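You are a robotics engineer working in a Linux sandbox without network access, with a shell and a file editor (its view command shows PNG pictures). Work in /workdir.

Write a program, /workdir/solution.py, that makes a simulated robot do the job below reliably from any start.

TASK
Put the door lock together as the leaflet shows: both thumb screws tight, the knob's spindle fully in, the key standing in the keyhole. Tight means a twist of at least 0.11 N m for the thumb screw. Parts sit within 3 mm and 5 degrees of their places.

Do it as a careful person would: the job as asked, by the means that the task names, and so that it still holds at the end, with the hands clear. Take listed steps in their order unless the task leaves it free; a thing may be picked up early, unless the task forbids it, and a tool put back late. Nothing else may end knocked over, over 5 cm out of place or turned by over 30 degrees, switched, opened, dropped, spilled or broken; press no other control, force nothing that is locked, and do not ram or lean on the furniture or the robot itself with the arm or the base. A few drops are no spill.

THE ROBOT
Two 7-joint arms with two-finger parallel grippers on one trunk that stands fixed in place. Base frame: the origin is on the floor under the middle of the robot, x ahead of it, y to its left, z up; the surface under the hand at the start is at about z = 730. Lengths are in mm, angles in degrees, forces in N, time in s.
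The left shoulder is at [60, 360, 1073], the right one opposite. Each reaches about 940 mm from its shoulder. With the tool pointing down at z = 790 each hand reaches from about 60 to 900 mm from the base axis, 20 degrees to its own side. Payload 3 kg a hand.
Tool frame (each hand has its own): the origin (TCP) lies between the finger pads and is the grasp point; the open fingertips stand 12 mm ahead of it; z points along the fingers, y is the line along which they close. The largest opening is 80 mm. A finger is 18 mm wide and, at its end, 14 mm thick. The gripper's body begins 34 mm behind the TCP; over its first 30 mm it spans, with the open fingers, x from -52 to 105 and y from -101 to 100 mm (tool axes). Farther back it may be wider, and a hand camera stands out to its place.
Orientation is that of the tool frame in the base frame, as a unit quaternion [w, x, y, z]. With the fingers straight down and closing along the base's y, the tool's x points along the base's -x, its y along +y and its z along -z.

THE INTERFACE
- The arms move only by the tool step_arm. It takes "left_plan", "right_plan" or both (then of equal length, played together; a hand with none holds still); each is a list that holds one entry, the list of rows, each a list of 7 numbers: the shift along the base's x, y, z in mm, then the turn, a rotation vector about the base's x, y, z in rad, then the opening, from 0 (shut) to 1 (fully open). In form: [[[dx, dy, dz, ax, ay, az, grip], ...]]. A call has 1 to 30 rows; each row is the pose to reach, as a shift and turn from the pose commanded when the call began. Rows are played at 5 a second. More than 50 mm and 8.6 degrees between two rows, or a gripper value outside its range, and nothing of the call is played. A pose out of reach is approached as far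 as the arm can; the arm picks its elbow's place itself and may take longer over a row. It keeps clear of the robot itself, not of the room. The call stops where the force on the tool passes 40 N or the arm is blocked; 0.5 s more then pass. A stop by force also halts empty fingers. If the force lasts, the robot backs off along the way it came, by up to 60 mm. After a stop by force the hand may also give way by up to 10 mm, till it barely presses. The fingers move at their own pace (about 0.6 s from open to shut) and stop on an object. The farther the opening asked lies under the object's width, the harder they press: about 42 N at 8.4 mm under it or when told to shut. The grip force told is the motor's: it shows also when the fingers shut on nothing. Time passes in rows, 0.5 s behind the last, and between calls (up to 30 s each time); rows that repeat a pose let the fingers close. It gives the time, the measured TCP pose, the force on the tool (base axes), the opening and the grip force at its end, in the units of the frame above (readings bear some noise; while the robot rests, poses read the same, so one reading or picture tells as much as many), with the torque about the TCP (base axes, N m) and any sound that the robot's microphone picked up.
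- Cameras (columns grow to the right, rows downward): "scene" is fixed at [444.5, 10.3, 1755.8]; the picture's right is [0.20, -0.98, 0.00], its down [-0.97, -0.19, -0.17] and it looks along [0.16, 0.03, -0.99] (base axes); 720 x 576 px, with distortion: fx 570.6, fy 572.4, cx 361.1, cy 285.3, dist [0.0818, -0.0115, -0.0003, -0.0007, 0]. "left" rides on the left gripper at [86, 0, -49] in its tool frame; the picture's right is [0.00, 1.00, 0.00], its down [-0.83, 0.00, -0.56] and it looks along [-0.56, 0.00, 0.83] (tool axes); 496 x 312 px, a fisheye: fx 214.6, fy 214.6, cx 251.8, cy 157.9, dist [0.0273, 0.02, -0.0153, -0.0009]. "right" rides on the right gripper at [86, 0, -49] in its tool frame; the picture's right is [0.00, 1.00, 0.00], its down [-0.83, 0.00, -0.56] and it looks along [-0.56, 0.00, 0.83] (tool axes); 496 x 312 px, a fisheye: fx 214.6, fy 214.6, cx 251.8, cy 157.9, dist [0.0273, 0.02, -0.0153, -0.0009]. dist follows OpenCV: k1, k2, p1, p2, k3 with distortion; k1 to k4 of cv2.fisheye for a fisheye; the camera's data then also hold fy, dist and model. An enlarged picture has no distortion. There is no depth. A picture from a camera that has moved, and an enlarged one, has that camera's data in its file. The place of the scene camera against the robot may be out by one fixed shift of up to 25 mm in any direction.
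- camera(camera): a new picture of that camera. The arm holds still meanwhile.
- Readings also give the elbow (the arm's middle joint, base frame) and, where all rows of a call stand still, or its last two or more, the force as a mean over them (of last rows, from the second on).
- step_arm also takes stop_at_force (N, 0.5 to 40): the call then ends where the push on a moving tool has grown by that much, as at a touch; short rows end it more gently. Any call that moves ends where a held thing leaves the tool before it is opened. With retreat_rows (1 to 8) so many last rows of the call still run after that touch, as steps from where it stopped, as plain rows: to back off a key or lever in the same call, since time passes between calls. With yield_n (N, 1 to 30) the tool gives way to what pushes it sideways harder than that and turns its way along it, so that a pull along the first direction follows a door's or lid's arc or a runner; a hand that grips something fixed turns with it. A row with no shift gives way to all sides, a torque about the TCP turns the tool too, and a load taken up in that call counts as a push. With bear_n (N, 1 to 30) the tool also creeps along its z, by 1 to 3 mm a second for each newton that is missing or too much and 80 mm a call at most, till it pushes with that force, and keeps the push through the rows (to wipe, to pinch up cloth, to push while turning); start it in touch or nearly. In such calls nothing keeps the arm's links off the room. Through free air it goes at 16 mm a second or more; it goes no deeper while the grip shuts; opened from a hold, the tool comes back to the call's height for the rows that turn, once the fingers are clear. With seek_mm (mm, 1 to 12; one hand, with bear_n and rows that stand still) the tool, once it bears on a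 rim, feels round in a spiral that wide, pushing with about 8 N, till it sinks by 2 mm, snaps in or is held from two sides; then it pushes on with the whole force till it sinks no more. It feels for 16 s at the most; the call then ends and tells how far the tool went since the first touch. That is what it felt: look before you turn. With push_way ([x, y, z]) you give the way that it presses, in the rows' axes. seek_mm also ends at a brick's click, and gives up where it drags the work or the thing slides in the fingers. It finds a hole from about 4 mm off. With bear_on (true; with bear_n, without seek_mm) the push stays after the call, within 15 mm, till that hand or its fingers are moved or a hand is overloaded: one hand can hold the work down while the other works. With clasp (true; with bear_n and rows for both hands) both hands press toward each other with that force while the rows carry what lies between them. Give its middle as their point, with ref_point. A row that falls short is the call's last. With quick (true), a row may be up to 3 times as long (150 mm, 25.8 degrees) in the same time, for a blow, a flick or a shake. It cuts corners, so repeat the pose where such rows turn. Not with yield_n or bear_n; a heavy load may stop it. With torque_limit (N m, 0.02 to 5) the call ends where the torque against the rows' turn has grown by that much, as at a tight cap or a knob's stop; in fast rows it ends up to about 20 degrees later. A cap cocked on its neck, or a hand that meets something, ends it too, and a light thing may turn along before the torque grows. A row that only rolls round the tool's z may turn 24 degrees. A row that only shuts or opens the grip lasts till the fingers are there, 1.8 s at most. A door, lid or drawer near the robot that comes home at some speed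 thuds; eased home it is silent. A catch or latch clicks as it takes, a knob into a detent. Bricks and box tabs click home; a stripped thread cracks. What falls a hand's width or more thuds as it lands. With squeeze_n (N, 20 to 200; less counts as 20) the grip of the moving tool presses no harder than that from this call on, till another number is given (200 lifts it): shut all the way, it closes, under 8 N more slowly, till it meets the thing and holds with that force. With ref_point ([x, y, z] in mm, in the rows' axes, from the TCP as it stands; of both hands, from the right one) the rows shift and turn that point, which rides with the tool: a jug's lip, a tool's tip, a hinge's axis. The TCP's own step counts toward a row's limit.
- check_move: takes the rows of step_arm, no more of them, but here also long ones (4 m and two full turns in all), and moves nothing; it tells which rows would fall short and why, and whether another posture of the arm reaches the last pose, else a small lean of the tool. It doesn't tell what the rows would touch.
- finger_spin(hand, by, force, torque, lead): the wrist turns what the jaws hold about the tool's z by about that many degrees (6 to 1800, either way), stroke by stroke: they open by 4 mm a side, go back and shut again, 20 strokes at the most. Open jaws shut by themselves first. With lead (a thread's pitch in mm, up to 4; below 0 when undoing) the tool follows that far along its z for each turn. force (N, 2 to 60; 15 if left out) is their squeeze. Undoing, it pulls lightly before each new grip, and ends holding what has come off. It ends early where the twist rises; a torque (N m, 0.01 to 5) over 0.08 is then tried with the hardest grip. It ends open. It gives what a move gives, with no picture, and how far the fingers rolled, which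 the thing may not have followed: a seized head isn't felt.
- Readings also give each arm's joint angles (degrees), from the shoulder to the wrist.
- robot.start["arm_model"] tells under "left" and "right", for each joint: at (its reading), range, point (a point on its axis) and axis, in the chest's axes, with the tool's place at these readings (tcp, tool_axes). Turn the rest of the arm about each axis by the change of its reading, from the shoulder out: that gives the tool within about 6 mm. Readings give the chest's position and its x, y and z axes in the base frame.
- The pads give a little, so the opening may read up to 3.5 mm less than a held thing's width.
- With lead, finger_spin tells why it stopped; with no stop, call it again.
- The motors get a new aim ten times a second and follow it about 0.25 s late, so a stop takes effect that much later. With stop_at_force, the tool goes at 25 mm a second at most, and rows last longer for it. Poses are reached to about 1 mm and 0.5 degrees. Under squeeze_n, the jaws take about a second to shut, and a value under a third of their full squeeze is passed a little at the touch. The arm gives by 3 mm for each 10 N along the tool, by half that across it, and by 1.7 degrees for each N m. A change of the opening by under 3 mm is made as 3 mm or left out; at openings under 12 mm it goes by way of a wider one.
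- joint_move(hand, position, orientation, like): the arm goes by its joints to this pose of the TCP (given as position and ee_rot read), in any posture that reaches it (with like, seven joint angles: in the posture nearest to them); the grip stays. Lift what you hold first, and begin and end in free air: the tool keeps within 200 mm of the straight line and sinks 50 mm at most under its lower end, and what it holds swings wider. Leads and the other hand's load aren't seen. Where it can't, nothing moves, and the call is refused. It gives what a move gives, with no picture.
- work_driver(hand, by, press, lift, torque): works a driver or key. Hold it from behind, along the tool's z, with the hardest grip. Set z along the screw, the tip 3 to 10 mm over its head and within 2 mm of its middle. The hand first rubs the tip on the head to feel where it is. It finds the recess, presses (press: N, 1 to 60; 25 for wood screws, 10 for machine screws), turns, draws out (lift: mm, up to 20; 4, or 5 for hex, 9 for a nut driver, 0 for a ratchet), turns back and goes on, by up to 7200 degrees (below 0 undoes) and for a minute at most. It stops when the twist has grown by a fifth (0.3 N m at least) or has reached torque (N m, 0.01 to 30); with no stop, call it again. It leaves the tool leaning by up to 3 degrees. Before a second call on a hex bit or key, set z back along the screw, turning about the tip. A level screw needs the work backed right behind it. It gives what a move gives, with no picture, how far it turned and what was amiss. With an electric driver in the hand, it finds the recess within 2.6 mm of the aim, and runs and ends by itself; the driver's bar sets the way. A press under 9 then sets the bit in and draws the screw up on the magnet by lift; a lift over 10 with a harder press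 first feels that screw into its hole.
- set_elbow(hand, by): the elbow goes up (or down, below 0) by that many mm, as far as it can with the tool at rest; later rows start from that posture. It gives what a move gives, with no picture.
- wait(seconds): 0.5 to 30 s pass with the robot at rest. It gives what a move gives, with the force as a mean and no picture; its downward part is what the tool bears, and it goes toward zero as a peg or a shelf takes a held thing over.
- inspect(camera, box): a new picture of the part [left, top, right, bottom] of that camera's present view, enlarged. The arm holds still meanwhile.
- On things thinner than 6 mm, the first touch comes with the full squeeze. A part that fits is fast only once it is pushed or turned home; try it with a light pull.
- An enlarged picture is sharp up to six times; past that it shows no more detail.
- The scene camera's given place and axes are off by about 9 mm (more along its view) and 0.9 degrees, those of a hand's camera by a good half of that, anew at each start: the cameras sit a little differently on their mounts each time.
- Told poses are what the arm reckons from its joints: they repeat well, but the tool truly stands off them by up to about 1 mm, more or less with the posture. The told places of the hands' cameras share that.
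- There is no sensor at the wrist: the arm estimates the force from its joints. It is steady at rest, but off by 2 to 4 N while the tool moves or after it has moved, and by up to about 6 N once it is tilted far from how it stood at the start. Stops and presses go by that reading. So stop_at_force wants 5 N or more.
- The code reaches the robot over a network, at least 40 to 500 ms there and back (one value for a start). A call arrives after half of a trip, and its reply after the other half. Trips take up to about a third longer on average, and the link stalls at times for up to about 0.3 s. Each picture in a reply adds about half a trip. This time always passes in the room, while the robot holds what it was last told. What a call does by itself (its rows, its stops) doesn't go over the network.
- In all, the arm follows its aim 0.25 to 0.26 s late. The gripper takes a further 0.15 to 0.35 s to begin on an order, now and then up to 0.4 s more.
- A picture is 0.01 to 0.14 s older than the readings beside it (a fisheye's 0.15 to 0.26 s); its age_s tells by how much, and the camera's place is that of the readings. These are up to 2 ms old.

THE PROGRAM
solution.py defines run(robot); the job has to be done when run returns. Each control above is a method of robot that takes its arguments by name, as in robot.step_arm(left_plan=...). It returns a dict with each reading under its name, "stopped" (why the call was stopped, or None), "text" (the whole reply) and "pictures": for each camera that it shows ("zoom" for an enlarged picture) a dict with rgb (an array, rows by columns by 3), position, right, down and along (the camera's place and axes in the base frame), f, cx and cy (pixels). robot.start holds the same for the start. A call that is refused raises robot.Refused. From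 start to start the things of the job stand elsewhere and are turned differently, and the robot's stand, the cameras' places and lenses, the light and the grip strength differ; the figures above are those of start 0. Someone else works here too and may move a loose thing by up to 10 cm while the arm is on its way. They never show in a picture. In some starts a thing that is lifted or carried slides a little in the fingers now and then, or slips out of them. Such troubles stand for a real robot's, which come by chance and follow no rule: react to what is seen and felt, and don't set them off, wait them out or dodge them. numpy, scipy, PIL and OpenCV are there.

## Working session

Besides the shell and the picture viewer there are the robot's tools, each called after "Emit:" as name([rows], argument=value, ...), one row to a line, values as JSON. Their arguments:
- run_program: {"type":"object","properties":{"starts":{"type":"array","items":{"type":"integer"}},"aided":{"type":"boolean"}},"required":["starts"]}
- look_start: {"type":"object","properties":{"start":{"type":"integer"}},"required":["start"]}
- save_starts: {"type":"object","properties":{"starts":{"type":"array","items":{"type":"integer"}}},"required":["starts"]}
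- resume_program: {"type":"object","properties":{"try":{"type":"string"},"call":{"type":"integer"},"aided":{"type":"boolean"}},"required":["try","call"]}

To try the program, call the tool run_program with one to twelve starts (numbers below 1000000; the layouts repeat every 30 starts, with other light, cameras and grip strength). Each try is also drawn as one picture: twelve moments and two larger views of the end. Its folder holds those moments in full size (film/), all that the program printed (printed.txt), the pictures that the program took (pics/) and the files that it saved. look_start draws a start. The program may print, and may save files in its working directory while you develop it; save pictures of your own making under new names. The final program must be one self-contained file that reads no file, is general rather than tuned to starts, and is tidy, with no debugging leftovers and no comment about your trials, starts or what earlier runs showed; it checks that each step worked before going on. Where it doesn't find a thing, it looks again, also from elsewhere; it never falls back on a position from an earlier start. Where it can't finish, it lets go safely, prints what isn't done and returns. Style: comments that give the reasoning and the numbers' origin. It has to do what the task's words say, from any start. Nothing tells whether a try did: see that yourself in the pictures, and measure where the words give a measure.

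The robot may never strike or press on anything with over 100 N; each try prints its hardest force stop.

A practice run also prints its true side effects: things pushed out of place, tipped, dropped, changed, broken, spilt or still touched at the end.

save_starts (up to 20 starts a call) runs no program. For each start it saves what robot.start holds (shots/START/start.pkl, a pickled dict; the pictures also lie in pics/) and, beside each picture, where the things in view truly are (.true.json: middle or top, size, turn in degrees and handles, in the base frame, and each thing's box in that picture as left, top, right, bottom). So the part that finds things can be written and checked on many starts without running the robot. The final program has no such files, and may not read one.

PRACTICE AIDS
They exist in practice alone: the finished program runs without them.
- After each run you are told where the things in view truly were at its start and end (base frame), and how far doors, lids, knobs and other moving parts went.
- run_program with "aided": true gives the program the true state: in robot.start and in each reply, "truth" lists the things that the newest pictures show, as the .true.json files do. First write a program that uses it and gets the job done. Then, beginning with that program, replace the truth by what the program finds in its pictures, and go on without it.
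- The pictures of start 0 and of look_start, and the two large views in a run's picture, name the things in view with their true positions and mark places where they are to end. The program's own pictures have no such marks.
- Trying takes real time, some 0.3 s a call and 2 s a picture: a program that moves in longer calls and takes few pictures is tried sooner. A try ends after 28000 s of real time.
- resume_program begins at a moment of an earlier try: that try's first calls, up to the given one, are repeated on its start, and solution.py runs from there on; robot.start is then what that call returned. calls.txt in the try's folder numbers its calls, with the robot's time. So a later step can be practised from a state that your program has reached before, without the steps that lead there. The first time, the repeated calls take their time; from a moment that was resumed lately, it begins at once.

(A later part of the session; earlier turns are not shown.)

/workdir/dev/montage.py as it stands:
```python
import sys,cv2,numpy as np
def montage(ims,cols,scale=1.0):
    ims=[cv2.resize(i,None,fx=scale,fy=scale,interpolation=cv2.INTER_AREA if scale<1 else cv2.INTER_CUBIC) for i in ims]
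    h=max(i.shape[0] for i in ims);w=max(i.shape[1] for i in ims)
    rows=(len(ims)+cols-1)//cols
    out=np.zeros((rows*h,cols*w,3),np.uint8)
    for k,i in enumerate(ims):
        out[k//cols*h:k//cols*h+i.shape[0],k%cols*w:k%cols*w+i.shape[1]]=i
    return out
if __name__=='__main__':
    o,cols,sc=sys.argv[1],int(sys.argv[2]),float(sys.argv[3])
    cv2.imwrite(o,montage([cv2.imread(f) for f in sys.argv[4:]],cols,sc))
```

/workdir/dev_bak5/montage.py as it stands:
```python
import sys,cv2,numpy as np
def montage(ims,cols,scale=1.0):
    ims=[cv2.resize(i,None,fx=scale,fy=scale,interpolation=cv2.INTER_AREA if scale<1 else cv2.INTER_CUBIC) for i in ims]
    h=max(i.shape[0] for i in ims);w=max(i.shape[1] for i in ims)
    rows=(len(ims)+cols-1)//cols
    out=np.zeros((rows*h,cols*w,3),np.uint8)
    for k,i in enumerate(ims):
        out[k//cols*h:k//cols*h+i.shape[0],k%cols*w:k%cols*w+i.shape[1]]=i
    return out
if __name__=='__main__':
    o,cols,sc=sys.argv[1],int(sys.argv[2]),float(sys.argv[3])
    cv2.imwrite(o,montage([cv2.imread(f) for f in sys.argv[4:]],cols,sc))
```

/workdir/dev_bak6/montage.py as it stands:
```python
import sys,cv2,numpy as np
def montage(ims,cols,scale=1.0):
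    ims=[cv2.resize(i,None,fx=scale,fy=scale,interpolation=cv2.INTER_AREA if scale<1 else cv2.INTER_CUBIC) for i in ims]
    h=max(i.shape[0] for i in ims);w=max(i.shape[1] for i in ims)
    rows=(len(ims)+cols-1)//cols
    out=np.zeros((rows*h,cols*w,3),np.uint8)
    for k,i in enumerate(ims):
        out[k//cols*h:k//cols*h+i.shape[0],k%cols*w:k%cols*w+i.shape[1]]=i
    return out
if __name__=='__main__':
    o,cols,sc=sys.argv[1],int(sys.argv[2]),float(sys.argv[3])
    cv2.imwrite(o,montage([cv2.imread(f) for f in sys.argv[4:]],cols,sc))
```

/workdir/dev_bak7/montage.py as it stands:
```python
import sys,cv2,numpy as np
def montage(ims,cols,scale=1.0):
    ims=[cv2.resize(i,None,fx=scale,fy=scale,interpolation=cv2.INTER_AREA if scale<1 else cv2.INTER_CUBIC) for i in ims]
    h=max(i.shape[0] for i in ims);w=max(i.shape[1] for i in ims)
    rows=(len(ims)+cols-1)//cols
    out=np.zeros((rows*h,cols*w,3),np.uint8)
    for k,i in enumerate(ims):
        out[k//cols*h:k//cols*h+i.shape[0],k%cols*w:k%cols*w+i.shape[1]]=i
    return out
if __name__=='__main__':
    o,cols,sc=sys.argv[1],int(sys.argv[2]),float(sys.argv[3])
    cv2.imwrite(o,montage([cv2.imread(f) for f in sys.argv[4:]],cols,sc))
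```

```bash
cd /workdir && for n in 131 132 133 134 137 138 140 141; do echo "-- $n"; awk '/checkpoint 6/,/checkpoint 7/' runs/033_start$n/log.txt | grep -E "held|seated|spring|went since" | grep -v examined | tail -14 | cut -c1-150; done
```

```text
-- 131
[548s c324] insert spring
[554s c326]   fit 321 spring hand v1 n441 s0.74 d [-0.1   0.03 -0.09 -0.01  0.03 -0.05] sd [0.37 0.15 0.3  0.56 0.94 0.59]
[554s c326]   fit 322 spring hand v1 n435 s0.74 d [-0.36  0.02  0.07 -0.    0.17 -0.2 ] sd [1.04 0.19 0.82 1.19 1.76 0.93]
[554s c326]   held [12.05 11.92 42.39 -0.28 -0.11  0.21] None
[556s c332]   fit 324 spring hand v1 n437 s0.75 d [-0.01  0.06  0.02 -0.01  0.06 -0.03] sd [0.37 0.15 0.3  0.56 0.95 0.56]
[556s c332]   fit 325 spring hand v1 n436 s0.75 d [ 0.17  0.02 -0.17  0.04  0.9  -0.36] sd [0.99 0.19 0.81 1.17 1.86 0.88]
[556s c332]   held [12.33 12.05 27.39 -0.01  0.25 -0.12] None
[561s c338]   fit 327 spring hand v1 n374 s0.71 d [-0.03 -0.06 -0.04  0.04  0.04 -0.16] sd [0.39 0.16 0.31 0.57 1.04 0.61]
[561s c338]   fit 328 spring hand v1 n380 s0.72 d [-0.02 -0.04 -0.07  0.04  0.78 -0.46] sd [1.27 0.19 0.97 1.22 2.36 1.09]
[561s c338]   held [12.47 12.24  6.69  0.02  0.23  0.03] None
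[566s c349]   fit 331 spring  v1 n445 s0.69 d [-0.07  0.21 -0.11  0.18  0.02 -1.5 ] sd [0.59 0.22 0.72 0.9  0.83 0.59]
[566s c349] seated spring [ 0.1   0.13 -0.12 -0.06 -0.17 -1.5 ]
[584s c357]   fit 339 spring  v4 n641 s0.50 d [ 0.21 -0.32 -0.06 -0.06  0.05  0.33] sd [0.09 0.1  0.29 0.38 0.37 0.23]
[584s c357]   fit 340 spring  v4 n630 s0.47 d [ 0.57 -0.44 -0.08 -0.03  0.02  0.1 ] sd [0.09 0.1  0.32 0.38 0.37 0.28]
-- 132
[464s c335]   fit 268 spring hand v1 n413 s0.77 d [ 0.05 -0.12  0.1   0.04 -0.04 -0.15] sd [0.38 0.15 0.29 0.53 0.97 0.44]
[464s c335]   fit 269 spring hand v1 n412 s0.78 d [-0.28 -0.14  0.31 -0.03  0.65 -0.4 ] sd [1.07 0.19 0.8  0.95 1.13 0.45]
[464s c335]   held [12.19 11.5  42.68 -0.13 -0.17  0.3 ] None
[467s c341]   fit 271 spring hand v1 n412 s0.79 d [-0.02  0.05 -0.03 -0.04 -0.04 -0.37] sd [0.38 0.15 0.29 0.53 0.98 0.34]
[467s c341]   fit 272 spring hand v1 n408 s0.82 d [-0.21  0.06  0.05 -0.41  0.91 -0.28] sd [1.04 0.22 0.78 0.96 1.11 0.35]
[467s c341]   held [11.94 12.22 27.06 -0.04 -0.14  0.32] None
[473s c347]   fit 274 spring hand v1 n357 s0.79 d [-0.07  0.12 -0.05 -0.1   0.1   0.21] sd [0.38 0.15 0.29 0.53 0.86 0.32]
[473s c347]   fit 275 spring hand v1 n361 s0.79 d [-1.24  0.06  1.02 -0.25  0.44  0.88] sd [1.16 0.2  0.88 0.91 1.05 0.36]
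[473s c347]   fit 276 spring hand v1 n350 s0.81 d [-0.03 -0.03 -0.04  0.01  0.04 -0.04] sd [0.39 0.16 0.3  0.52 0.74 0.32]
[473s c347]   held [11.31 11.88  6.36  0.03  0.01 -0.39] None
[478s c358]   fit 279 spring  v1 n415 s0.75 d [ 0.73  0.13 -0.34  0.04  0.03  0.52] sd [0.49 0.4  0.7  0.84 0.88 0.38]
[478s c358] seated spring [-0.19 -0.76 -0.35  0.01 -0.05  0.52]
[495s c366]   fit 287 spring  v4 n653 s0.49 d [-0.48  0.48  0.1   0.   -0.02 -0.94] sd [0.1  0.1  0.31 0.38 0.37 0.24]
[495s c366]   fit 288 spring  v4 n660 s0.51 d [-0.68  0.46  0.07  0.   -0.03 -1.58] sd [0.1  0.1  0.35 0.38 0.37 0.23]
-- 133
[431s c389]   fit 266 spring hand v1 n280 s0.83 d [-0.01 -0.03 -0.01  0.01 -0.05  0.  ] sd [0.4  0.17 0.25 0.5  0.97 0.89]
[431s c389]   fit 267 spring hand v1 n282 s0.84 d [ 0.15 -0.07 -0.14  0.01  0.47 -0.01] sd [1.02 0.21 0.61 1.1  1.59 1.88]
[431s c389]   held [12.18 11.42 42.62 -0.22 -0.1  -0.19] None
[434s c395]   fit 269 spring hand v1 n277 s0.81 d [ 0.02 -0.03  0.01 -0.01 -0.11  0.02] sd [0.41 0.18 0.25 0.51 0.97 0.92]
[434s c395]   fit 270 spring hand v1 n272 s0.81 d [-0.7  -0.07  0.48 -0.08 -1.41 -0.33] sd [1.17 0.19 0.69 1.11 1.53 1.94]
[434s c395]   fit 271 spring hand v1 n272 s0.81 d [-0.02 -0.    0.01 -0.01 -0.   -0.01] sd [0.41 0.17 0.25 0.51 0.94 0.92]
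[434s c395]   held [12.16 12.27 27.51  0.58 -0.07 -0.26] None
[440s c403]   fit 273 spring hand v1 n256 s0.76 d [ 0.02  0.01  0.01  0.03 -0.04 -0.12] sd [0.4  0.16 0.26 0.5  1.05 0.89]
[440s c403]   fit 274 spring hand v1 n249 s0.76 d [-0.45  0.    0.33 -0.06  1.25 -0.1 ] sd [1.37 0.19 0.85 1.11 2.68 1.87]
[440s c403]   held [12.1  11.94  5.99  0.16 -0.24  0.37] None
[445s c415]   fit 277 spring  v1 n399 s0.72 d [-0.11  0.11 -0.11 -0.17 -0.01  1.24] sd [0.61 0.28 0.68 0.83 0.8  0.72]
[445s c415] seated spring [ 0.03 -0.25 -0.13  0.01 -0.17  1.24]
[464s c423]   fit 285 spring  v4 n773 s0.41 d [ 1.09  0.3   0.03  0.06 -0.02  0.65] sd [0.08 0.12 0.39 0.39 0.37 0.25]
[464s c423]   fit 286 spring  v4 n762 s0.56 d [ 1.49 -0.37  0.04 -0.02 -0.02  2.31] sd [0.07 0.09 0.49 0.39 0.36 0.25]
-- 134
[472s c332]   fit 263 spring hand v1 n276 s0.81 d [ 0.03  0.05 -0.01  0.11  0.02 -0.39] sd [0.4  0.17 0.31 0.53 1.03 0.88]
[472s c332]   fit 264 spring hand v1 n265 s0.85 d [ 0.31  0.04 -0.27  0.19 -0.83 -1.07] sd [1.17 0.19 0.84 1.13 1.83 1.76]
[472s c332]   held [11.5  12.16 42.93  0.22 -0.22  0.65] None
[475s c338]   fit 266 spring hand v1 n281 s0.80 d [-0.02 -0.01 -0.07  0.05 -0.07 -0.18] sd [0.39 0.17 0.3  0.53 1.02 0.92]
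[475s c338]   fit 267 spring hand v1 n262 s0.84 d [-0.18 -0.03 -0.01  0.06 -1.25 -0.96] sd [1.03 0.19 0.74 1.04 1.78 1.59]
[475s c338]   fit 268 spring hand v1 n278 s0.81 d [ 0.05  0.01  0.03  0.   -0.07 -0.07] sd [0.39 0.17 0.29 0.52 0.98 0.87]
[475s c338]   held [12.45 12.5  27.79  0.08 -0.03 -0.18] None
[482s c345]   fit 270 spring hand v1 n255 s0.75 d [ 0.07  0.03  0.08  0.12  0.02 -0.38] sd [0.39 0.17 0.31 0.53 0.97 0.81]
[482s c345]   fit 271 spring hand v1 n236 s0.77 d [-0.24  0.1   0.25  0.14 -0.35 -1.22] sd [1.43 0.2  1.07 1.14 2.76 1.8 ]
[482s c345]   held [11.7  11.84  6.44  0.06 -0.15  0.23] None
[488s c358]   fit 274 spring  v1 n387 s0.71 d [ 0.45  0.44  0.03 -0.24 -0.03  0.97] sd [0.46 0.47 0.73 0.87 0.83 0.72]
[488s c358] seated spring [-0.48  0.07 -0.01  0.14 -0.19  0.97]
[499s c363]   fit 282 spring  v2 n350 s0.45 d [ 0.6  -0.38 -0.04  0.01  0.01  0.12] sd [0.14 0.15 0.31 0.38 0.39 0.35]
[499s c363]   fit 283 spring  v2 n334 s0.51 d [ 1.08 -0.44 -0.07 -0.01  0.01  1.39] sd [0.11 0.15 0.33 0.38 0.38 0.33]
-- 137
[428s c362]   fit 266 spring hand v1 n401 s0.80 d [-0.03  0.09 -0.07 -0.08 -0.13  0.23] sd [0.37 0.15 0.32 0.56 1.02 0.69]
[428s c362]   fit 267 spring hand v1 n404 s0.78 d [-0.03  0.   -0.02 -0.18 -2.94  1.8 ] sd [1.06 0.2  0.88 1.14 1.7  0.99]
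[428s c362]   fit 268 spring hand v1 n407 s0.78 d [ 0.04 -0.01  0.02 -0.04 -0.01  0.06] sd [0.37 0.15 0.31 0.55 0.98 0.75]
[428s c362]   held [13.2  11.94 42.3   0.23 -0.16 -0.03] None
[431s c368]   fit 270 spring hand v1 n400 s0.73 d [-0.06  0.03 -0.11 -0.01 -0.26 -0.01] sd [0.37 0.16 0.32 0.56 1.   0.8 ]
[431s c368]   fit 271 spring hand v1 n400 s0.76 d [ 0.04 -0.03  0.05 -0.23 -1.07  0.26] sd [0.98 0.2  0.83 1.14 1.82 1.17]
[431s c368]   held [12.2  11.94 27.47  0.18  0.09 -0.12] None
[435s c374]   fit 273 spring hand v1 n355 s0.72 d [ 0.06 -0.01  0.08  0.01 -0.08  0.09] sd [0.37 0.15 0.32 0.56 1.05 0.89]
[435s c374]   fit 274 spring hand v1 n344 s0.77 d [ 0.23 -0.16  0.14 -0.05  0.42  0.93] sd [1.03 0.2  0.88 1.1  1.86 1.21]
[435s c374]   held [11.9  11.89  6.44  0.17 -0.03 -0.17] None
[439s c386]   fit 277 spring  v1 n436 s0.71 d [ 0.22 -0.08 -0.17 -0.04 -0.01 -0.1 ] sd [0.48 0.33 0.75 0.93 0.9  0.49]
[439s c386] seated spring [-0.16  0.2  -0.17  0.04 -0.01 -0.1 ]
[455s c392]   fit 285 spring  v2 n359 s0.60 d [ 0.02 -0.11 -0.07 -0.01 -0.01 -0.11] sd [0.14 0.1  0.34 0.38 0.39 0.26]
[455s c392]   fit 286 spring  v2 n349 s0.51 d [-0.78  0.32  0.01  0.07  0.    0.06] sd [0.15 0.12 0.41 0.38 0.39 0.32]
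-- 138
[1006s c535]   fit 653 spring hand v1 n402 s0.80 d [-0.02  0.05 -0.05 -0.05 -0.1   0.19] sd [0.39 0.15 0.3  0.56 1.03 0.7 ]
[1006s c535]   fit 654 spring hand v1 n403 s0.78 d [ 0.25  0.04 -0.23 -0.13 -1.35  0.4 ] sd [1.15 0.2  0.88 1.13 1.89 0.97]
[1006s c535]   fit 655 spring hand v1 n413 s0.79 d [ 0.02 -0.01 -0.   -0.01 -0.06 -0.01] sd [0.39 0.14 0.3  0.55 1.01 0.7 ]
[1006s c535]   held [12.56 12.53 42.9  -0.15 -0.46 -0.45] None
[1012s c541]   fit 657 spring hand v1 n408 s0.81 d [ 0.02 -0.   -0.   -0.04  0.    0.08] sd [0.38 0.14 0.3  0.55 1.01 0.68]
[1012s c541]   fit 658 spring hand v1 n395 s0.79 d [ 0.25 -0.02 -0.17 -0.12  0.69  1.1 ] sd [1.05 0.2  0.82 1.15 1.75 1.08]
[1012s c541]   held [11.79 12.48 27.98 -0.03 -0.01  0.05] None
[1020s c547]   fit 660 spring hand v1 n361 s0.80 d [ 0.03 -0.03  0.   -0.02  0.04  0.12] sd [0.38 0.14 0.3  0.55 1.02 0.75]
[1020s c547]   fit 661 spring hand v1 n354 s0.82 d [ 0.34 -0.06 -0.19 -0.09  0.75  0.47] sd [1.08 0.19 0.84 1.08 1.7  1.  ]
[1020s c547]   held [11.64 11.69  6.94  0.01  0.01 -0.08] None
[1028s c559]   fit 664 spring  v1 n448 s0.73 d [ 0.55 -0.56 -0.47  0.01  0.07 -0.27] sd [0.59 0.12 0.71 0.84 0.8  0.45]
[1028s c559] seated spring [-0.57  0.58 -0.48 -0.01 -0.08 -0.27]
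[1049s c566]   fit 672 spring  v3 n526 s0.56 d [-0.44  0.01 -0.11 -0.   -0.01 -0.06] sd [0.12 0.08 0.33 0.37 0.39 0.25]
[1049s c566]   fit 673 spring  v3 n528 s0.55 d [-0.46  0.04 -0.2  -0.   -0.01 -0.02] sd [0.13 0.08 0.39 0.37 0.39 0.25]
-- 140
[681s c377]   fit 358 spring hand v1 n373 s0.79 d [ 0.06 -0.01  0.05 -0.23 -2.83  1.9 ] sd [1.28 0.19 1.03 1.15 1.81 1.14]
[681s c377]   fit 359 spring hand v1 n372 s0.79 d [ 0.02  0.02  0.03 -0.03  0.04  0.07] sd [0.38 0.14 0.31 0.56 1.02 0.84]
[681s c377]   held [11.79 12.12 42.31  0.34 -0.19 -0.31] None
[686s c383]   fit 361 spring hand v1 n373 s0.77 d [-0.01  0.01 -0.01 -0.03 -0.1   0.25] sd [0.38 0.14 0.32 0.56 1.01 0.75]
[686s c383]   fit 362 spring hand v1 n379 s0.78 d [-0.43  0.01  0.44 -0.24 -2.33  0.64] sd [1.14 0.18 0.94 1.16 1.85 1.06]
[686s c383]   fit 363 spring hand v1 n378 s0.77 d [ 0.01 -0.02  0.02 -0.03 -0.07  0.09] sd [0.38 0.14 0.32 0.56 1.01 0.77]
[686s c383]   held [12.57 12.07 27.65 -0.02 -0.42 -0.28] None
[694s c389]   fit 365 spring hand v1 n331 s0.80 d [ 0.05 -0.05  0.04  0.02 -0.06 -0.2 ] sd [0.38 0.14 0.32 0.56 1.06 0.74]
[694s c389]   fit 366 spring hand v1 n329 s0.80 d [-0.11 -0.03  0.18 -0.04 -1.27 -0.33] sd [1.11 0.18 0.92 1.15 2.14 0.97]
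[694s c389]   held [12.2  12.41  6.48  0.25  0.22  0.42] None
[701s c400]   fit 369 spring  v1 n409 s0.73 d [-0.28 -1.15 -0.54  0.01  0.01  1.96] sd [0.34 0.47 0.73 0.83 0.9  0.4 ]
[701s c400] seated spring [-0.66  0.59 -0.55 -0.   -0.01  1.96]
[723s c408]   fit 377 spring  v4 n645 s0.56 d [-0.16  0.07  0.11 -0.05  0.06  0.  ] sd [0.08 0.09 0.31 0.38 0.36 0.24]
[723s c408]   fit 378 spring  v4 n648 s0.56 d [-0.17  0.14  0.16 -0.03  0.06  0.01] sd [0.08 0.09 0.35 0.38 0.36 0.24]
-- 141
[694s c382]   fit 352 spring hand v1 n370 s0.80 d [-0.    0.03 -0.02 -0.06 -0.07  0.46] sd [0.39 0.14 0.31 0.56 1.04 0.83]
[694s c382]   fit 353 spring hand v1 n369 s0.79 d [ 0.07 -0.03 -0.02 -0.09 -1.94  1.72] sd [1.32 0.2  1.02 1.17 1.93 1.26]
[694s c382]   fit 354 spring hand v1 n385 s0.79 d [ 0.03 -0.01  0.01 -0.01  0.02  0.13] sd [0.39 0.15 0.31 0.56 1.02 0.84]
[694s c382]   held [11.45 12.04 42.43  0.14  0.04  0.04] None
[700s c388]   fit 356 spring hand v1 n367 s0.80 d [ 0.02 -0.02 -0.01 -0.01 -0.04  0.08] sd [0.39 0.15 0.31 0.56 1.04 0.82]
[700s c388]   fit 357 spring hand v1 n369 s0.76 d [-0.34  0.01  0.28 -0.1  -1.14  0.32] sd [1.31 0.2  1.04 1.18 2.01 1.17]
[700s c388]   held [11.85 11.82 27.73 -0.06  0.06 -0.37] None
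[707s c394]   fit 359 spring hand v1 n325 s0.80 d [-0.01 -0.06 -0.04  0.01 -0.01 -0.1 ] sd [0.39 0.15 0.31 0.56 1.08 0.77]
[707s c394]   fit 360 spring hand v1 n321 s0.80 d [-0.03 -0.07 -0.03 -0.06  0.35 -0.31] sd [1.37 0.2  1.08 1.17 2.31 1.09]
[707s c394]   held [11.85 11.5   7.38 -0.06  0.16  0.24] None
[714s c405]   fit 363 spring  v1 n423 s0.70 d [ 0.21 -0.35 -0.33  0.05 -0.03  0.98] sd [0.32 0.52 0.74 0.84 0.87 0.46]
[714s c405] seated spring [-0.31 -0.13 -0.33 -0.05 -0.03  0.98]
[736s c413]   fit 371 spring  v4 n688 s0.48 d [-0.5   0.5   0.06 -0.01 -0.04  0.07] sd [0.09 0.1  0.32 0.38 0.37 0.28]
[736s c413]   fit 372 spring  v4 n681 s0.51 d [-0.75  0.64  0.12  0.    0.03  0.04] sd [0.08 0.09 0.34 0.38 0.37 0.29]
```

```bash
cd /workdir && awk '/checkpoint 11/,0' runs/033_start138/log.txt | head -60 | cut -c1-200; echo ......; awk '/checkpoint 11/,0' runs/033_start138/log.txt | grep -v '  fit' | cut -c1-200
```

```text
[1658s c751] ## checkpoint 11 call 751
[1658s c751] == key right cost 0.0 at [ 653. -245.  773.] tilt 0 grasp [-0.  0. 65.] [ -0.  -0.  -0. -90.] 13.0 0 wind 29
[1665s c752] unwind left 94
[1668s c753] unwound 6
[1672s c755]   fit 742 key  v1 n155 s0.80 d [ 0.07 -0.79 -0.04  0.02 -0.   -0.78] sd [0.45 0.13 0.73 0.22 0.3  0.93]
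[1675s c757]   fit 743 key  v2 n441 s0.78 d [-0.15 -0.05  0.01 -0.03 -0.    0.31] sd [0.43 0.1  0.63 0.2  0.29 0.63]
[1687s c763]   fit 744 key hand v1 n237 s0.85 d [-0.06  0.02  0.02  0.33 -0.49  0.24] sd [0.4  0.13 0.34 0.21 0.51 0.84]
[1687s c763]   fit 745 key hand v1 n233 s0.87 d [-0.41  0.04  0.34  0.41 -0.47  0.32] sd [1.31 0.16 0.94 0.25 0.88 1.31]
[1687s c763] insert key
[1694s c765]   fit 746 key hand v1 n214 s0.85 d [-0.    0.04  0.08  0.14 -0.27  0.05] sd [0.4  0.13 0.33 0.21 0.6  0.87]
[1694s c765]   fit 747 key hand v1 n211 s0.85 d [-0.42  0.05  0.45  0.19 -0.28 -0.11] sd [1.7  0.16 1.35 0.24 1.   1.27]
[1694s c765]   held [  7.52 -32.8   43.55  -0.24  -0.24  -0.1 ] None
[1694s c767]   fit 748 cover  v2 n2110 s0.79 d [ 0.81  1.01 -1.21 -0.01 -0.01 -0.5 ] sd [0.13 0.07 0.15 0.12 0.12 0.09]
[1698s c769]   fit 749 key hand v1 n213 s0.87 d [ 0.01 -0.    0.04 -0.03  0.17 -0.05] sd [0.4  0.13 0.34 0.2  0.47 0.84]
[1698s c769]   fit 750 key hand v1 n219 s0.87 d [-0.38 -0.01  0.29 -0.02  0.4  -0.1 ] sd [1.71 0.16 1.35 0.23 0.92 1.23]
[1698s c769]   held [  8.37 -32.7   27.73   0.05   0.1   -0.08] None
[1698s c771]   fit 751 cover  v2 n1887 s0.79 d [-0.09  0.23  0.29  0.    0.01 -0.01] sd [0.11 0.08 0.12 0.09 0.09 0.09]
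[1705s c774]   fit 752 key hand v1 n161 s0.84 d [-0.01  0.02  0.02  0.03 -0.1   0.07] sd [0.4  0.12 0.35 0.27 1.11 0.82]
[1705s c774]   fit 753 key hand v1 n159 s0.85 d [ 0.47  0.04 -0.56  0.01  0.36  0.01] sd [1.61 0.16 1.01 0.35 3.18 1.18]
[1705s c774]   fit 754 key hand v1 n161 s0.85 d [ 0.03  0.03  0.04  0.04 -0.01  0.12] sd [0.4  0.13 0.32 0.29 1.08 0.85]
[1705s c774]   held [  7.98 -33.62   2.54  -0.07   0.18  -0.61] None
[1705s c776]   fit 755 cover  v2 n1991 s0.81 d [ 0.03 -0.28 -0.03 -0.    0.    0.02] sd [0.12 0.07 0.11 0.08 0.09 0.08]
[1712s c780]   fit 756 cover  v2 n2051 s0.81 d [-0.09  0.37 -0.09 -0.    0.   -0.05] sd [0.11 0.08 0.13 0.09 0.09 0.09]
[1712s c781]   fit 757 key  v1 n286 s0.85 d [ 0.04  1.32  1.11 -0.24 -0.12 -0.98] sd [0.12 0.71 0.77 0.98 0.3  0.57]
[1712s c781] seated key [-0.12 -1.17  1.11  0.24  0.12 -0.98]
[1712s c781] review range(10, 12)
[1732s c787]   fit 758 cover  v2 n2430 s0.61 d [-0.45 -1.    0.11 -0.02 -0.    0.42] sd [0.13 0.11 0.26 0.26 0.22 0.11]
[1732s c787]   fit 759 knob  v2 n178 s0.56 d [ 0.49 -0.32 -0.12  0.03  0.04  0.  ] sd [0.18 0.17 0.27 0.38 0.37 0.77]
[1732s c787]   fit 760 knob  v2 n177 s0.55 d [ 0.65 -0.27 -0.08 -0.02 -0.04  0.5 ] sd [0.18 0.19 0.32 0.39 0.38 2.3 ]
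[1732s c787]   fit 761 key  v2 n205 s0.44 d [ 0.34  1.35  0.05 -0.1   0.   -0.09] sd [0.17 0.26 0.3  0.39 0.3  0.62]
[1732s c787]   fit 762 key  v2 n205 s0.56 d [ 0.19  2.74  0.15 -0.02  0.06  0.42] sd [0.17 0.26 0.31 0.38 0.3  0.81]
[1732s c787] find again key [626.16  62.13 770.  ]
[1753s c795]   fit 763 key  v3 n515 s0.57 d [ 0.14  1.32  0.74 -3.35  0.46  0.18] sd [0.17 0.19 0.18 0.53 0.37 0.8 ]
[1753s c795]   fit 764 key  v3 n513 s0.55 d [-0.48  0.66 -4.1   4.69  1.24 -3.69] sd [0.17 0.19 0.19 0.54 0.37 0.88]
[1753s c795]   fit 765 key  v3 n551 s0.43 d [ 0.87  3.51 -5.14  7.74 -1.58 -0.53] sd [0.18 0.18 0.25 0.51 0.42 0.75]
[1753s c795]   fit 766 key  v3 n507 s0.56 d [ -2.3   -2.95   0.51 -11.84  -0.98  16.25] sd [0.18 0.18 0.19 0.49 0.38 0.77]
[1753s c795]   fit 767 key  v3 n586 s0.38 d [-2.98 -0.86 -2.17 -1.31  3.6  -3.55] sd [0.18 0.37 0.32 1.12 0.45 0.82]
[1753s c795]   fit 768 key  v3 n621 s0.42 d [-2.51 -2.07 -4.53 -1.96  6.35 -0.1 ] sd [0.18 0.25 0.27 0.65 0.47 0.81]
[1753s c795]   fit 769 key  v3 n533 s0.45 d [  4.37  -1.42  -0.5   -3.   -12.73   1.77] sd [0.21 0.24 0.22 0.64 0.46 0.83]
[1753s c795]   fit 770 key  v3 n539 s0.40 d [-4.31 -1.3  -1.18 -1.51 10.33 -6.44] sd [0.23 0.27 0.23 0.75 0.51 1.05]
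[1753s c795]   fit 771 key  v3 n476 s0.39 d [ 3.31  1.4  -5.16  3.01 -3.15 -3.37] sd [0.15 0.31 0.26 0.83 0.28 0.88]
[1753s c795]   fit 772 key  v3 n544 s0.36 d [-3.39  2.57 -4.25  8.74  4.73 -8.67] sd [0.21 0.23 0.25 0.67 0.48 0.98]
[1753s c795]   fit 773 key  v3 n574 s0.29 d [-1.69 -0.79 -2.65  0.43  4.41 12.1 ] sd [0.15 0.16 0.34 0.43 0.35 1.39]
[1753s c795]   fit 774 key  v3 n672 s0.33 d [-2.95 -1.26 -3.93  3.33  9.5  -1.03] sd [0.21 0.31 0.35 0.91 0.56 0.76]
[1753s c795]   fit 775 key  v3 n814 s0.29 d [ 2.12 -0.29 -3.79  0.45 -1.34 -0.7 ] sd [0.18 0.23 0.31 0.72 0.54 0.77]
[1753s c795]   fit 776 key  v3 n561 s0.32 d [ 0.51  1.86 -3.59  7.02 -1.47  5.99] sd [0.11 0.15 0.33 0.36 0.3  1.14]
[1753s c795]   fit 777 key  v3 n507 s0.40 d [ 4.13  0.97  1.39 -6.83 -8.76 -5.09] sd [0.24 0.32 0.28 0.87 0.53 0.96]
[1753s c795]   fit 778 key  v3 n813 s0.26 d [-3.   -0.4  -3.21 -1.31 13.88 -0.89] sd [0.17 0.21 0.3  0.64 0.57 0.86]
[1753s c795]   fit 779 key  v3 n566 s0.29 d [-2.32 -1.8  -3.77 -7.72  8.12 -5.39] sd [0.28 0.25 0.25 0.71 0.61 1.22]
[1753s c795]   fit 780 key  v3 n685 s0.29 d [ 1.36  2.01 -3.16  3.59 -3.1  -4.05] sd [0.18 0.27 0.33 0.76 0.51 0.77]
[1753s c795]   fit 781 key  v3 n776 s0.32 d [ 0.55 -2.87 -2.23  7.74  2.14 -0.57] sd [0.17 0.25 0.34 0.79 0.7  0.63]
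[1753s c795]   fit 782 key  v3 n438 s0.33 d [ 0.88  0.06  3.14  5.8  -2.64 12.36] sd [0.21 0.29 0.27 0.91 0.49 1.26]
[1753s c795]   fit 783 key  v3 n730 s0.33 d [-3.89 -0.84  2.53 -0.1  13.4   0.72] sd [0.14 0.2  0.26 0.56 0.46 0.89]
[1753s c795]   fit 784 key  v3 n594 s0.28 d [-0.79  0.94 -2.09 -5.34 10.27 11.53] sd [0.15 0.19 0.3  0.53 0.33 1.02]
[1753s c795]   fit 785 key  v3 n633 s0.30 d [-5.05 -0.77 -5.27  2.24  8.52 -1.  ] sd [0.14 0.19 0.29 0.63 0.32 1.12]
[1753s c795]   fit 786 key  v3 n654 s0.26 d [-0.23 -0.94 -2.22  1.34  0.96 -2.88] sd [0.22 0.28 0.34 0.88 0.74 1.04]
[1753s c795]   fit 787 key  v3 n741 s0.21 d [-2.22 -3.85 -4.59 -8.32  8.3   6.41] sd [0.23 0.31 0.38 0.93 0.75 0.93]
[1753s c795]   fit 788 key  v3 n580 s0.39 d [-0.17  0.14 -0.17  0.15  0.26 -0.51] sd [0.2  0.36 0.31 1.07 0.49 0.77]
[1753s c795]   fit 789 key  v3 n517 s0.39 d [ 2.74 -2.59 -0.66 -4.08 -4.49  0.12] sd [0.21 0.27 0.26 0.79 0.41 0.8 ]
[1753s c795]   fit 790 key  v3 n512 s0.55 d [  2.58  -1.98  -0.42  -4.46 -10.09  -1.17] sd [0.21 0.19 0.2  0.52 0.45 0.84]
......
[1658s c751] ## checkpoint 11 call 751
[1658s c751] == key right cost 0.0 at [ 653. -245.  773.] tilt 0 grasp [-0.  0. 65.] [ -0.  -0.  -0. -90.] 13.0 0 wind 29
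[1665s c752] unwind left 94
[1668s c753] unwound 6
[1687s c763] insert key
[1694s c765]   held [  7.52 -32.8   43.55  -0.24  -0.24  -0.1 ] None
[1698s c769]   held [  8.37 -32.7   27.73   0.05   0.1   -0.08] None
[1705s c774]   held [  7.98 -33.62   2.54  -0.07   0.18  -0.61] None
[1712s c781] seated key [-0.12 -1.17  1.11  0.24  0.12 -0.98]
[1712s c781] review range(10, 12)
[1732s c787] find again key [626.16  62.13 770.  ]
[1753s c795] examined key [626.16  62.13 770.  ] -> [626.53  63.31 770.85] tilt 4 s 0.57
[1804s c814] examined key [610.16  80.13 760.78] -> [626.75  64.04 770.83] tilt 2 s 0.63
[1804s c814] found again key [626.75  64.04 770.83] tilt 2
[1804s c814] ## checkpoint 11 call 814
[1804s c814] seated key [ -0.7   -1.62   0.86  -0.02  -3.46 179.14]
[1804s c814] == key right cost 0.4 at [627.  64. 771.] tilt 2 grasp [-0. -0. 65.] [ 0. -0.  0. 90.] 13.0 0.5 wind 25
[1838s c825]   held [  6.86 -34.86  31.53  -0.29  -4.26 178.91] None
[1838s c825] set_down key [630. 220. 731.] tilt 40
[1852s c831] find again key [606.44 219.88 760.13]
[1857s c832] unwind right 79
[1859s c833] unwound 6
[1875s c840] examined key [606.44 219.88 760.13] -> [609.44 245.33 735.22] tilt 90 s 0.53
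[1925s c859] examined key [608.44 245.88 734.25] -> [609.75 245.63 735.36] tilt 90 s 0.55
[1949s c866] examined key [638.44 117.88 803.53] -> [654.27  84.14 759.52] tilt 59 s 0.32
[1976s c873] examined key [668.44 117.88 803.53] -> [645.59  84.63 749.22] tilt 92 s 0.32
[1976s c873] found again key [609.75 245.63 735.36] tilt 90
[1976s c873] == key left cost 6.3 at [610. 246. 735.] tilt 90 grasp [-11.4    4.13  22.03] [-31. -84.  -0. 160.] 15.0 2.5 wind 27
[2000s c880] TROUBLE the fingers closed to 0.0 mm, not on the key
[2005s c882] find again cover [634.21  28.46 756.96]
[2017s c887] found again cover [634.74  28.67 757.09] tilt 0
[2017s c887] find again key [609.51 245.88 735.04]
[2038s c895] examined key [609.51 245.88 735.04] -> [610.01 245.92 735.07] tilt 90 s 0.52
[2087s c914] examined key [609.51 245.88 734.25] -> [610.07 245.85 735.66] tilt 89 s 0.52
[2112s c921] examined key [639.51 117.88 789.53] -> [664.16  82.73 754.63] tilt 115 s 0.36
[2138s c928] examined key [609.51 105.88 767.53] -> [607.91  80.7  736.71] tilt 81 s 0.38
[2138s c928] found again key [610.07 245.85 735.66] tilt 89
[2138s c928] == key left cost 7.8 at [610. 246. 736.] tilt 89 grasp [-10.51   1.18  33.35] [ -12. -104.   -0.   -6.] 15.0 2.5 wind 34
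[2165s c937] set_down key [578. 224. 734.] tilt 89
[2188s c944] find again key [605.62 249.61 734.45]
[2203s c951] examined key [605.62 249.61 734.45] -> [607.14 247.64 734.56] tilt 89 s 0.46
[2252s c970] examined key [605.62 247.61 734.25] -> [607.01 247.72 735.03] tilt 89 s 0.5
[2277s c977] examined key [641.62 125.61 803.53] -> [634.12  97.74 768.94] tilt 42 s 0.27
[2304s c984] examined key [605.62 125.61 803.53] -> [621.4   96.7  761.94] tilt 94 s 0.28
[2375s c1013] examined key [606.   246.   734.25] -> [607.15 247.89 735.32] tilt 89 s 0.5
[2399s c1020] examined key [618.   214.   789.53] -> [609.74 244.91 733.27] tilt 85 s 0.38
[2424s c1027] examined key [706.    78.   803.53] -> [675.42  78.44 743.1 ] tilt 89 s 0.6
[2424s c1027] found again key [607.15 247.89 735.32] tilt 89
[2424s c1027] == key left cost 7.0 at [607. 248. 735.] tilt 89 grasp [-12.15   2.87  22.24] [-20. -87.  -0. 167.] 15.0 0.5 wind 39
[2447s c1034] TROUBLE the fingers closed to 0.0 mm, not on the key
[2451s c1036] find again cover [634.74  28.67 757.09]
[2465s c1041] found again cover [634.45  28.68 757.1 ] tilt 0
[2465s c1041] find again key [606.88 247.78 733.85]
[2487s c1049] examined key [606.88 247.78 733.85] -> [613.33 243.09 735.17] tilt 89 s 0.5
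[2536s c1068] examined key [612.88 241.78 734.25] -> [613.37 243.14 735.01] tilt 89 s 0.54
[2561s c1075] examined key [674.88 109.78 776.53] -> [660.4   81.42 739.28] tilt 84 s 0.37
[2588s c1082] examined key [582.88 117.78 789.53] -> [605.73  90.61 741.86] tilt 87 s 0.33
[2588s c1082] found again key [613.37 243.14 735.01] tilt 89
[2588s c1082] == key left cost 8.5 at [613. 243. 735.] tilt 89 grasp [-10.31   2.18  21.37] [ -22. -102.   -0.  -12.] 15.0 2.5 wind 57
[2618s c1092] set_down key [578. 225. 736.] tilt 92
[2630s c1098] find again key [606.11 250.07 734.63]
[2646s c1105] examined key [606.11 250.07 734.63] -> [606.48 247.89 734.91] tilt 88 s 0.49
[2696s c1124] examined key [608.11 248.07 734.25] -> [606.87 247.61 735.28] tilt 89 s 0.49
[2720s c1131] examined key [674.11 110.07 776.53] -> [657.11  81.4  739.96] tilt 88 s 0.49
[2748s c1138] examined key [584.11 126.07 803.53] -> [606.43  97.94 767.  ] tilt 38 s 0.25
[2777s c1149] unwind left 264
[2782s c1150] unwound 10
[2809s c1161] unwind right 63
[2811s c1162] unwound 7
[2826s c1169] examined key [608.   246.   734.25] -> [606.7  247.44 735.39] tilt 89 s 0.5
[2851s c1176] examined key [620.   210.   803.53] -> [625.16 238.66 733.03] tilt 85 s 0.26
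[2876s c1183] examined key [704.    78.   803.53] -> [674.46  78.95 738.88] tilt 80 s 0.62
[2876s c1183] found again key [674.46  78.95 738.88] tilt 80
[2876s c1183] seated key [-11.19 -17.2   -0.08 -54.49 -66.19  65.34]
[2876s c1183] STUCK no hand can bring the key to its place
```

```bash
cd /workdir && grep -E "== spring" runs/033_start1*/log.txt | cut -c1-170; awk '/checkpoint 6/,/checkpoint 7/' runs/033_start133/log.txt | grep "spring" | head -12 | cut -c1-150; f=runs/033_start133/fits; python dev/montage.py out/m.png 3 0.75 $f/262.jpg $f/266.jpg $f/273.jpg $f/277.jpg $f/285.jpg $f/286.jpg
```

```text
runs/033_start131/log.txt:[533s c315] == spring right cost 8.4 at [ 587. -292.  737.] tilt 0 grasp [ 0.   0.  21.5] [  -0.    0.    0. -135.] 16.3 4 wind 7
runs/033_start132/log.txt:[438s c323] == spring left cost 4.4 at [577. -33. 737.] tilt 0 grasp [-0.  -0.  21.5] [ 0. -0.  0. 30.] 21.3 4 wind 16
runs/033_start133/log.txt:[407s c376] == spring right cost 4.4 at [751. -16. 738.] tilt 0 grasp [-0.  -0.  21.5] [ 0. -0.  0. 75.] 21.3 4 wind 25
runs/033_start134/log.txt:[446s c320] == spring left cost 4.4 at [564. -96. 738.] tilt 0 grasp [-0.  -0.  21.5] [ 0. -0.  0. 75.] 21.3 4 wind 3
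runs/033_start137/log.txt:[400s c349] == spring left cost 4.4 at [535. 204. 738.] tilt 0 grasp [-0.   0.  21.5] [ 0. -0.  0.  0.] 21.3 4 wind 3
runs/033_start138/log.txt:[976s c522] == spring right cost 4.4 at [ 568. -383.  737.] tilt 0 grasp [-0.   0.  21.5] [ 0. -0.  0.  0.] 21.3 4 wind 7
runs/033_start140/log.txt:[651s c365] == spring right cost 4.4 at [ 811. -335.  737.] tilt 0 grasp [-0.   0.  21.5] [ 0. -0.  0.  0.] 21.3 4 wind 46
runs/033_start141/log.txt:[662s c370] == spring right cost 4.4 at [ 557. -277.  737.] tilt 0 grasp [-0.   0.  21.5] [ 0. -0.  0.  0.] 21.3 4 wind 8
[407s c376] == spring right cost 4.4 at [751. -16. 738.] tilt 0 grasp [-0.  -0.  21.5] [ 0. -0.  0. 75.] 21.3 4 wind 25
[419s c380]   fit 261 spring  v1 n389 s0.63 d [ 0.52  0.19  0.02 -0.   -0.   -0.15] sd [0.25 0.35 0.73 0.3  0.3  0.5 ]
[421s c382]   fit 262 spring  v2 n729 s0.61 d [ 0.3  -0.06 -1.43 -0.04  0.01  0.64] sd [0.17 0.23 0.34 0.29 0.29 0.33]
[428s c387]   fit 263 spring hand v1 n272 s0.71 d [ 0.04  0.02 -0.01  0.11  0.03 -0.34] sd [0.41 0.17 0.26 0.54 1.02 1.07]
[428s c387]   fit 264 spring hand v1 n265 s0.85 d [ 0.03  0.06 -0.25  0.56  0.12 -3.34] sd [1.   0.21 0.61 1.11 1.61 1.93]
[428s c387]   fit 265 spring hand v1 n264 s0.85 d [ 0.05  0.    0.04  0.01 -0.11 -0.07] sd [0.4  0.16 0.25 0.5  0.98 0.88]
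[428s c387] insert spring
[431s c389]   fit 266 spring hand v1 n280 s0.83 d [-0.01 -0.03 -0.01  0.01 -0.05  0.  ] sd [0.4  0.17 0.25 0.5  0.97 0.89]
[431s c389]   fit 267 spring hand v1 n282 s0.84 d [ 0.15 -0.07 -0.14  0.01  0.47 -0.01] sd [1.02 0.21 0.61 1.1  1.59 1.88]
[434s c395]   fit 269 spring hand v1 n277 s0.81 d [ 0.02 -0.03  0.01 -0.01 -0.11  0.02] sd [0.41 0.18 0.25 0.51 0.97 0.92]
[434s c395]   fit 270 spring hand v1 n272 s0.81 d [-0.7  -0.07  0.48 -0.08 -1.41 -0.33] sd [1.17 0.19 0.69 1.11 1.53 1.94]
[434s c395]   fit 271 spring hand v1 n272 s0.81 d [-0.02 -0.    0.01 -0.01 -0.   -0.01] sd [0.41 0.17 0.25 0.51 0.94 0.92]
```

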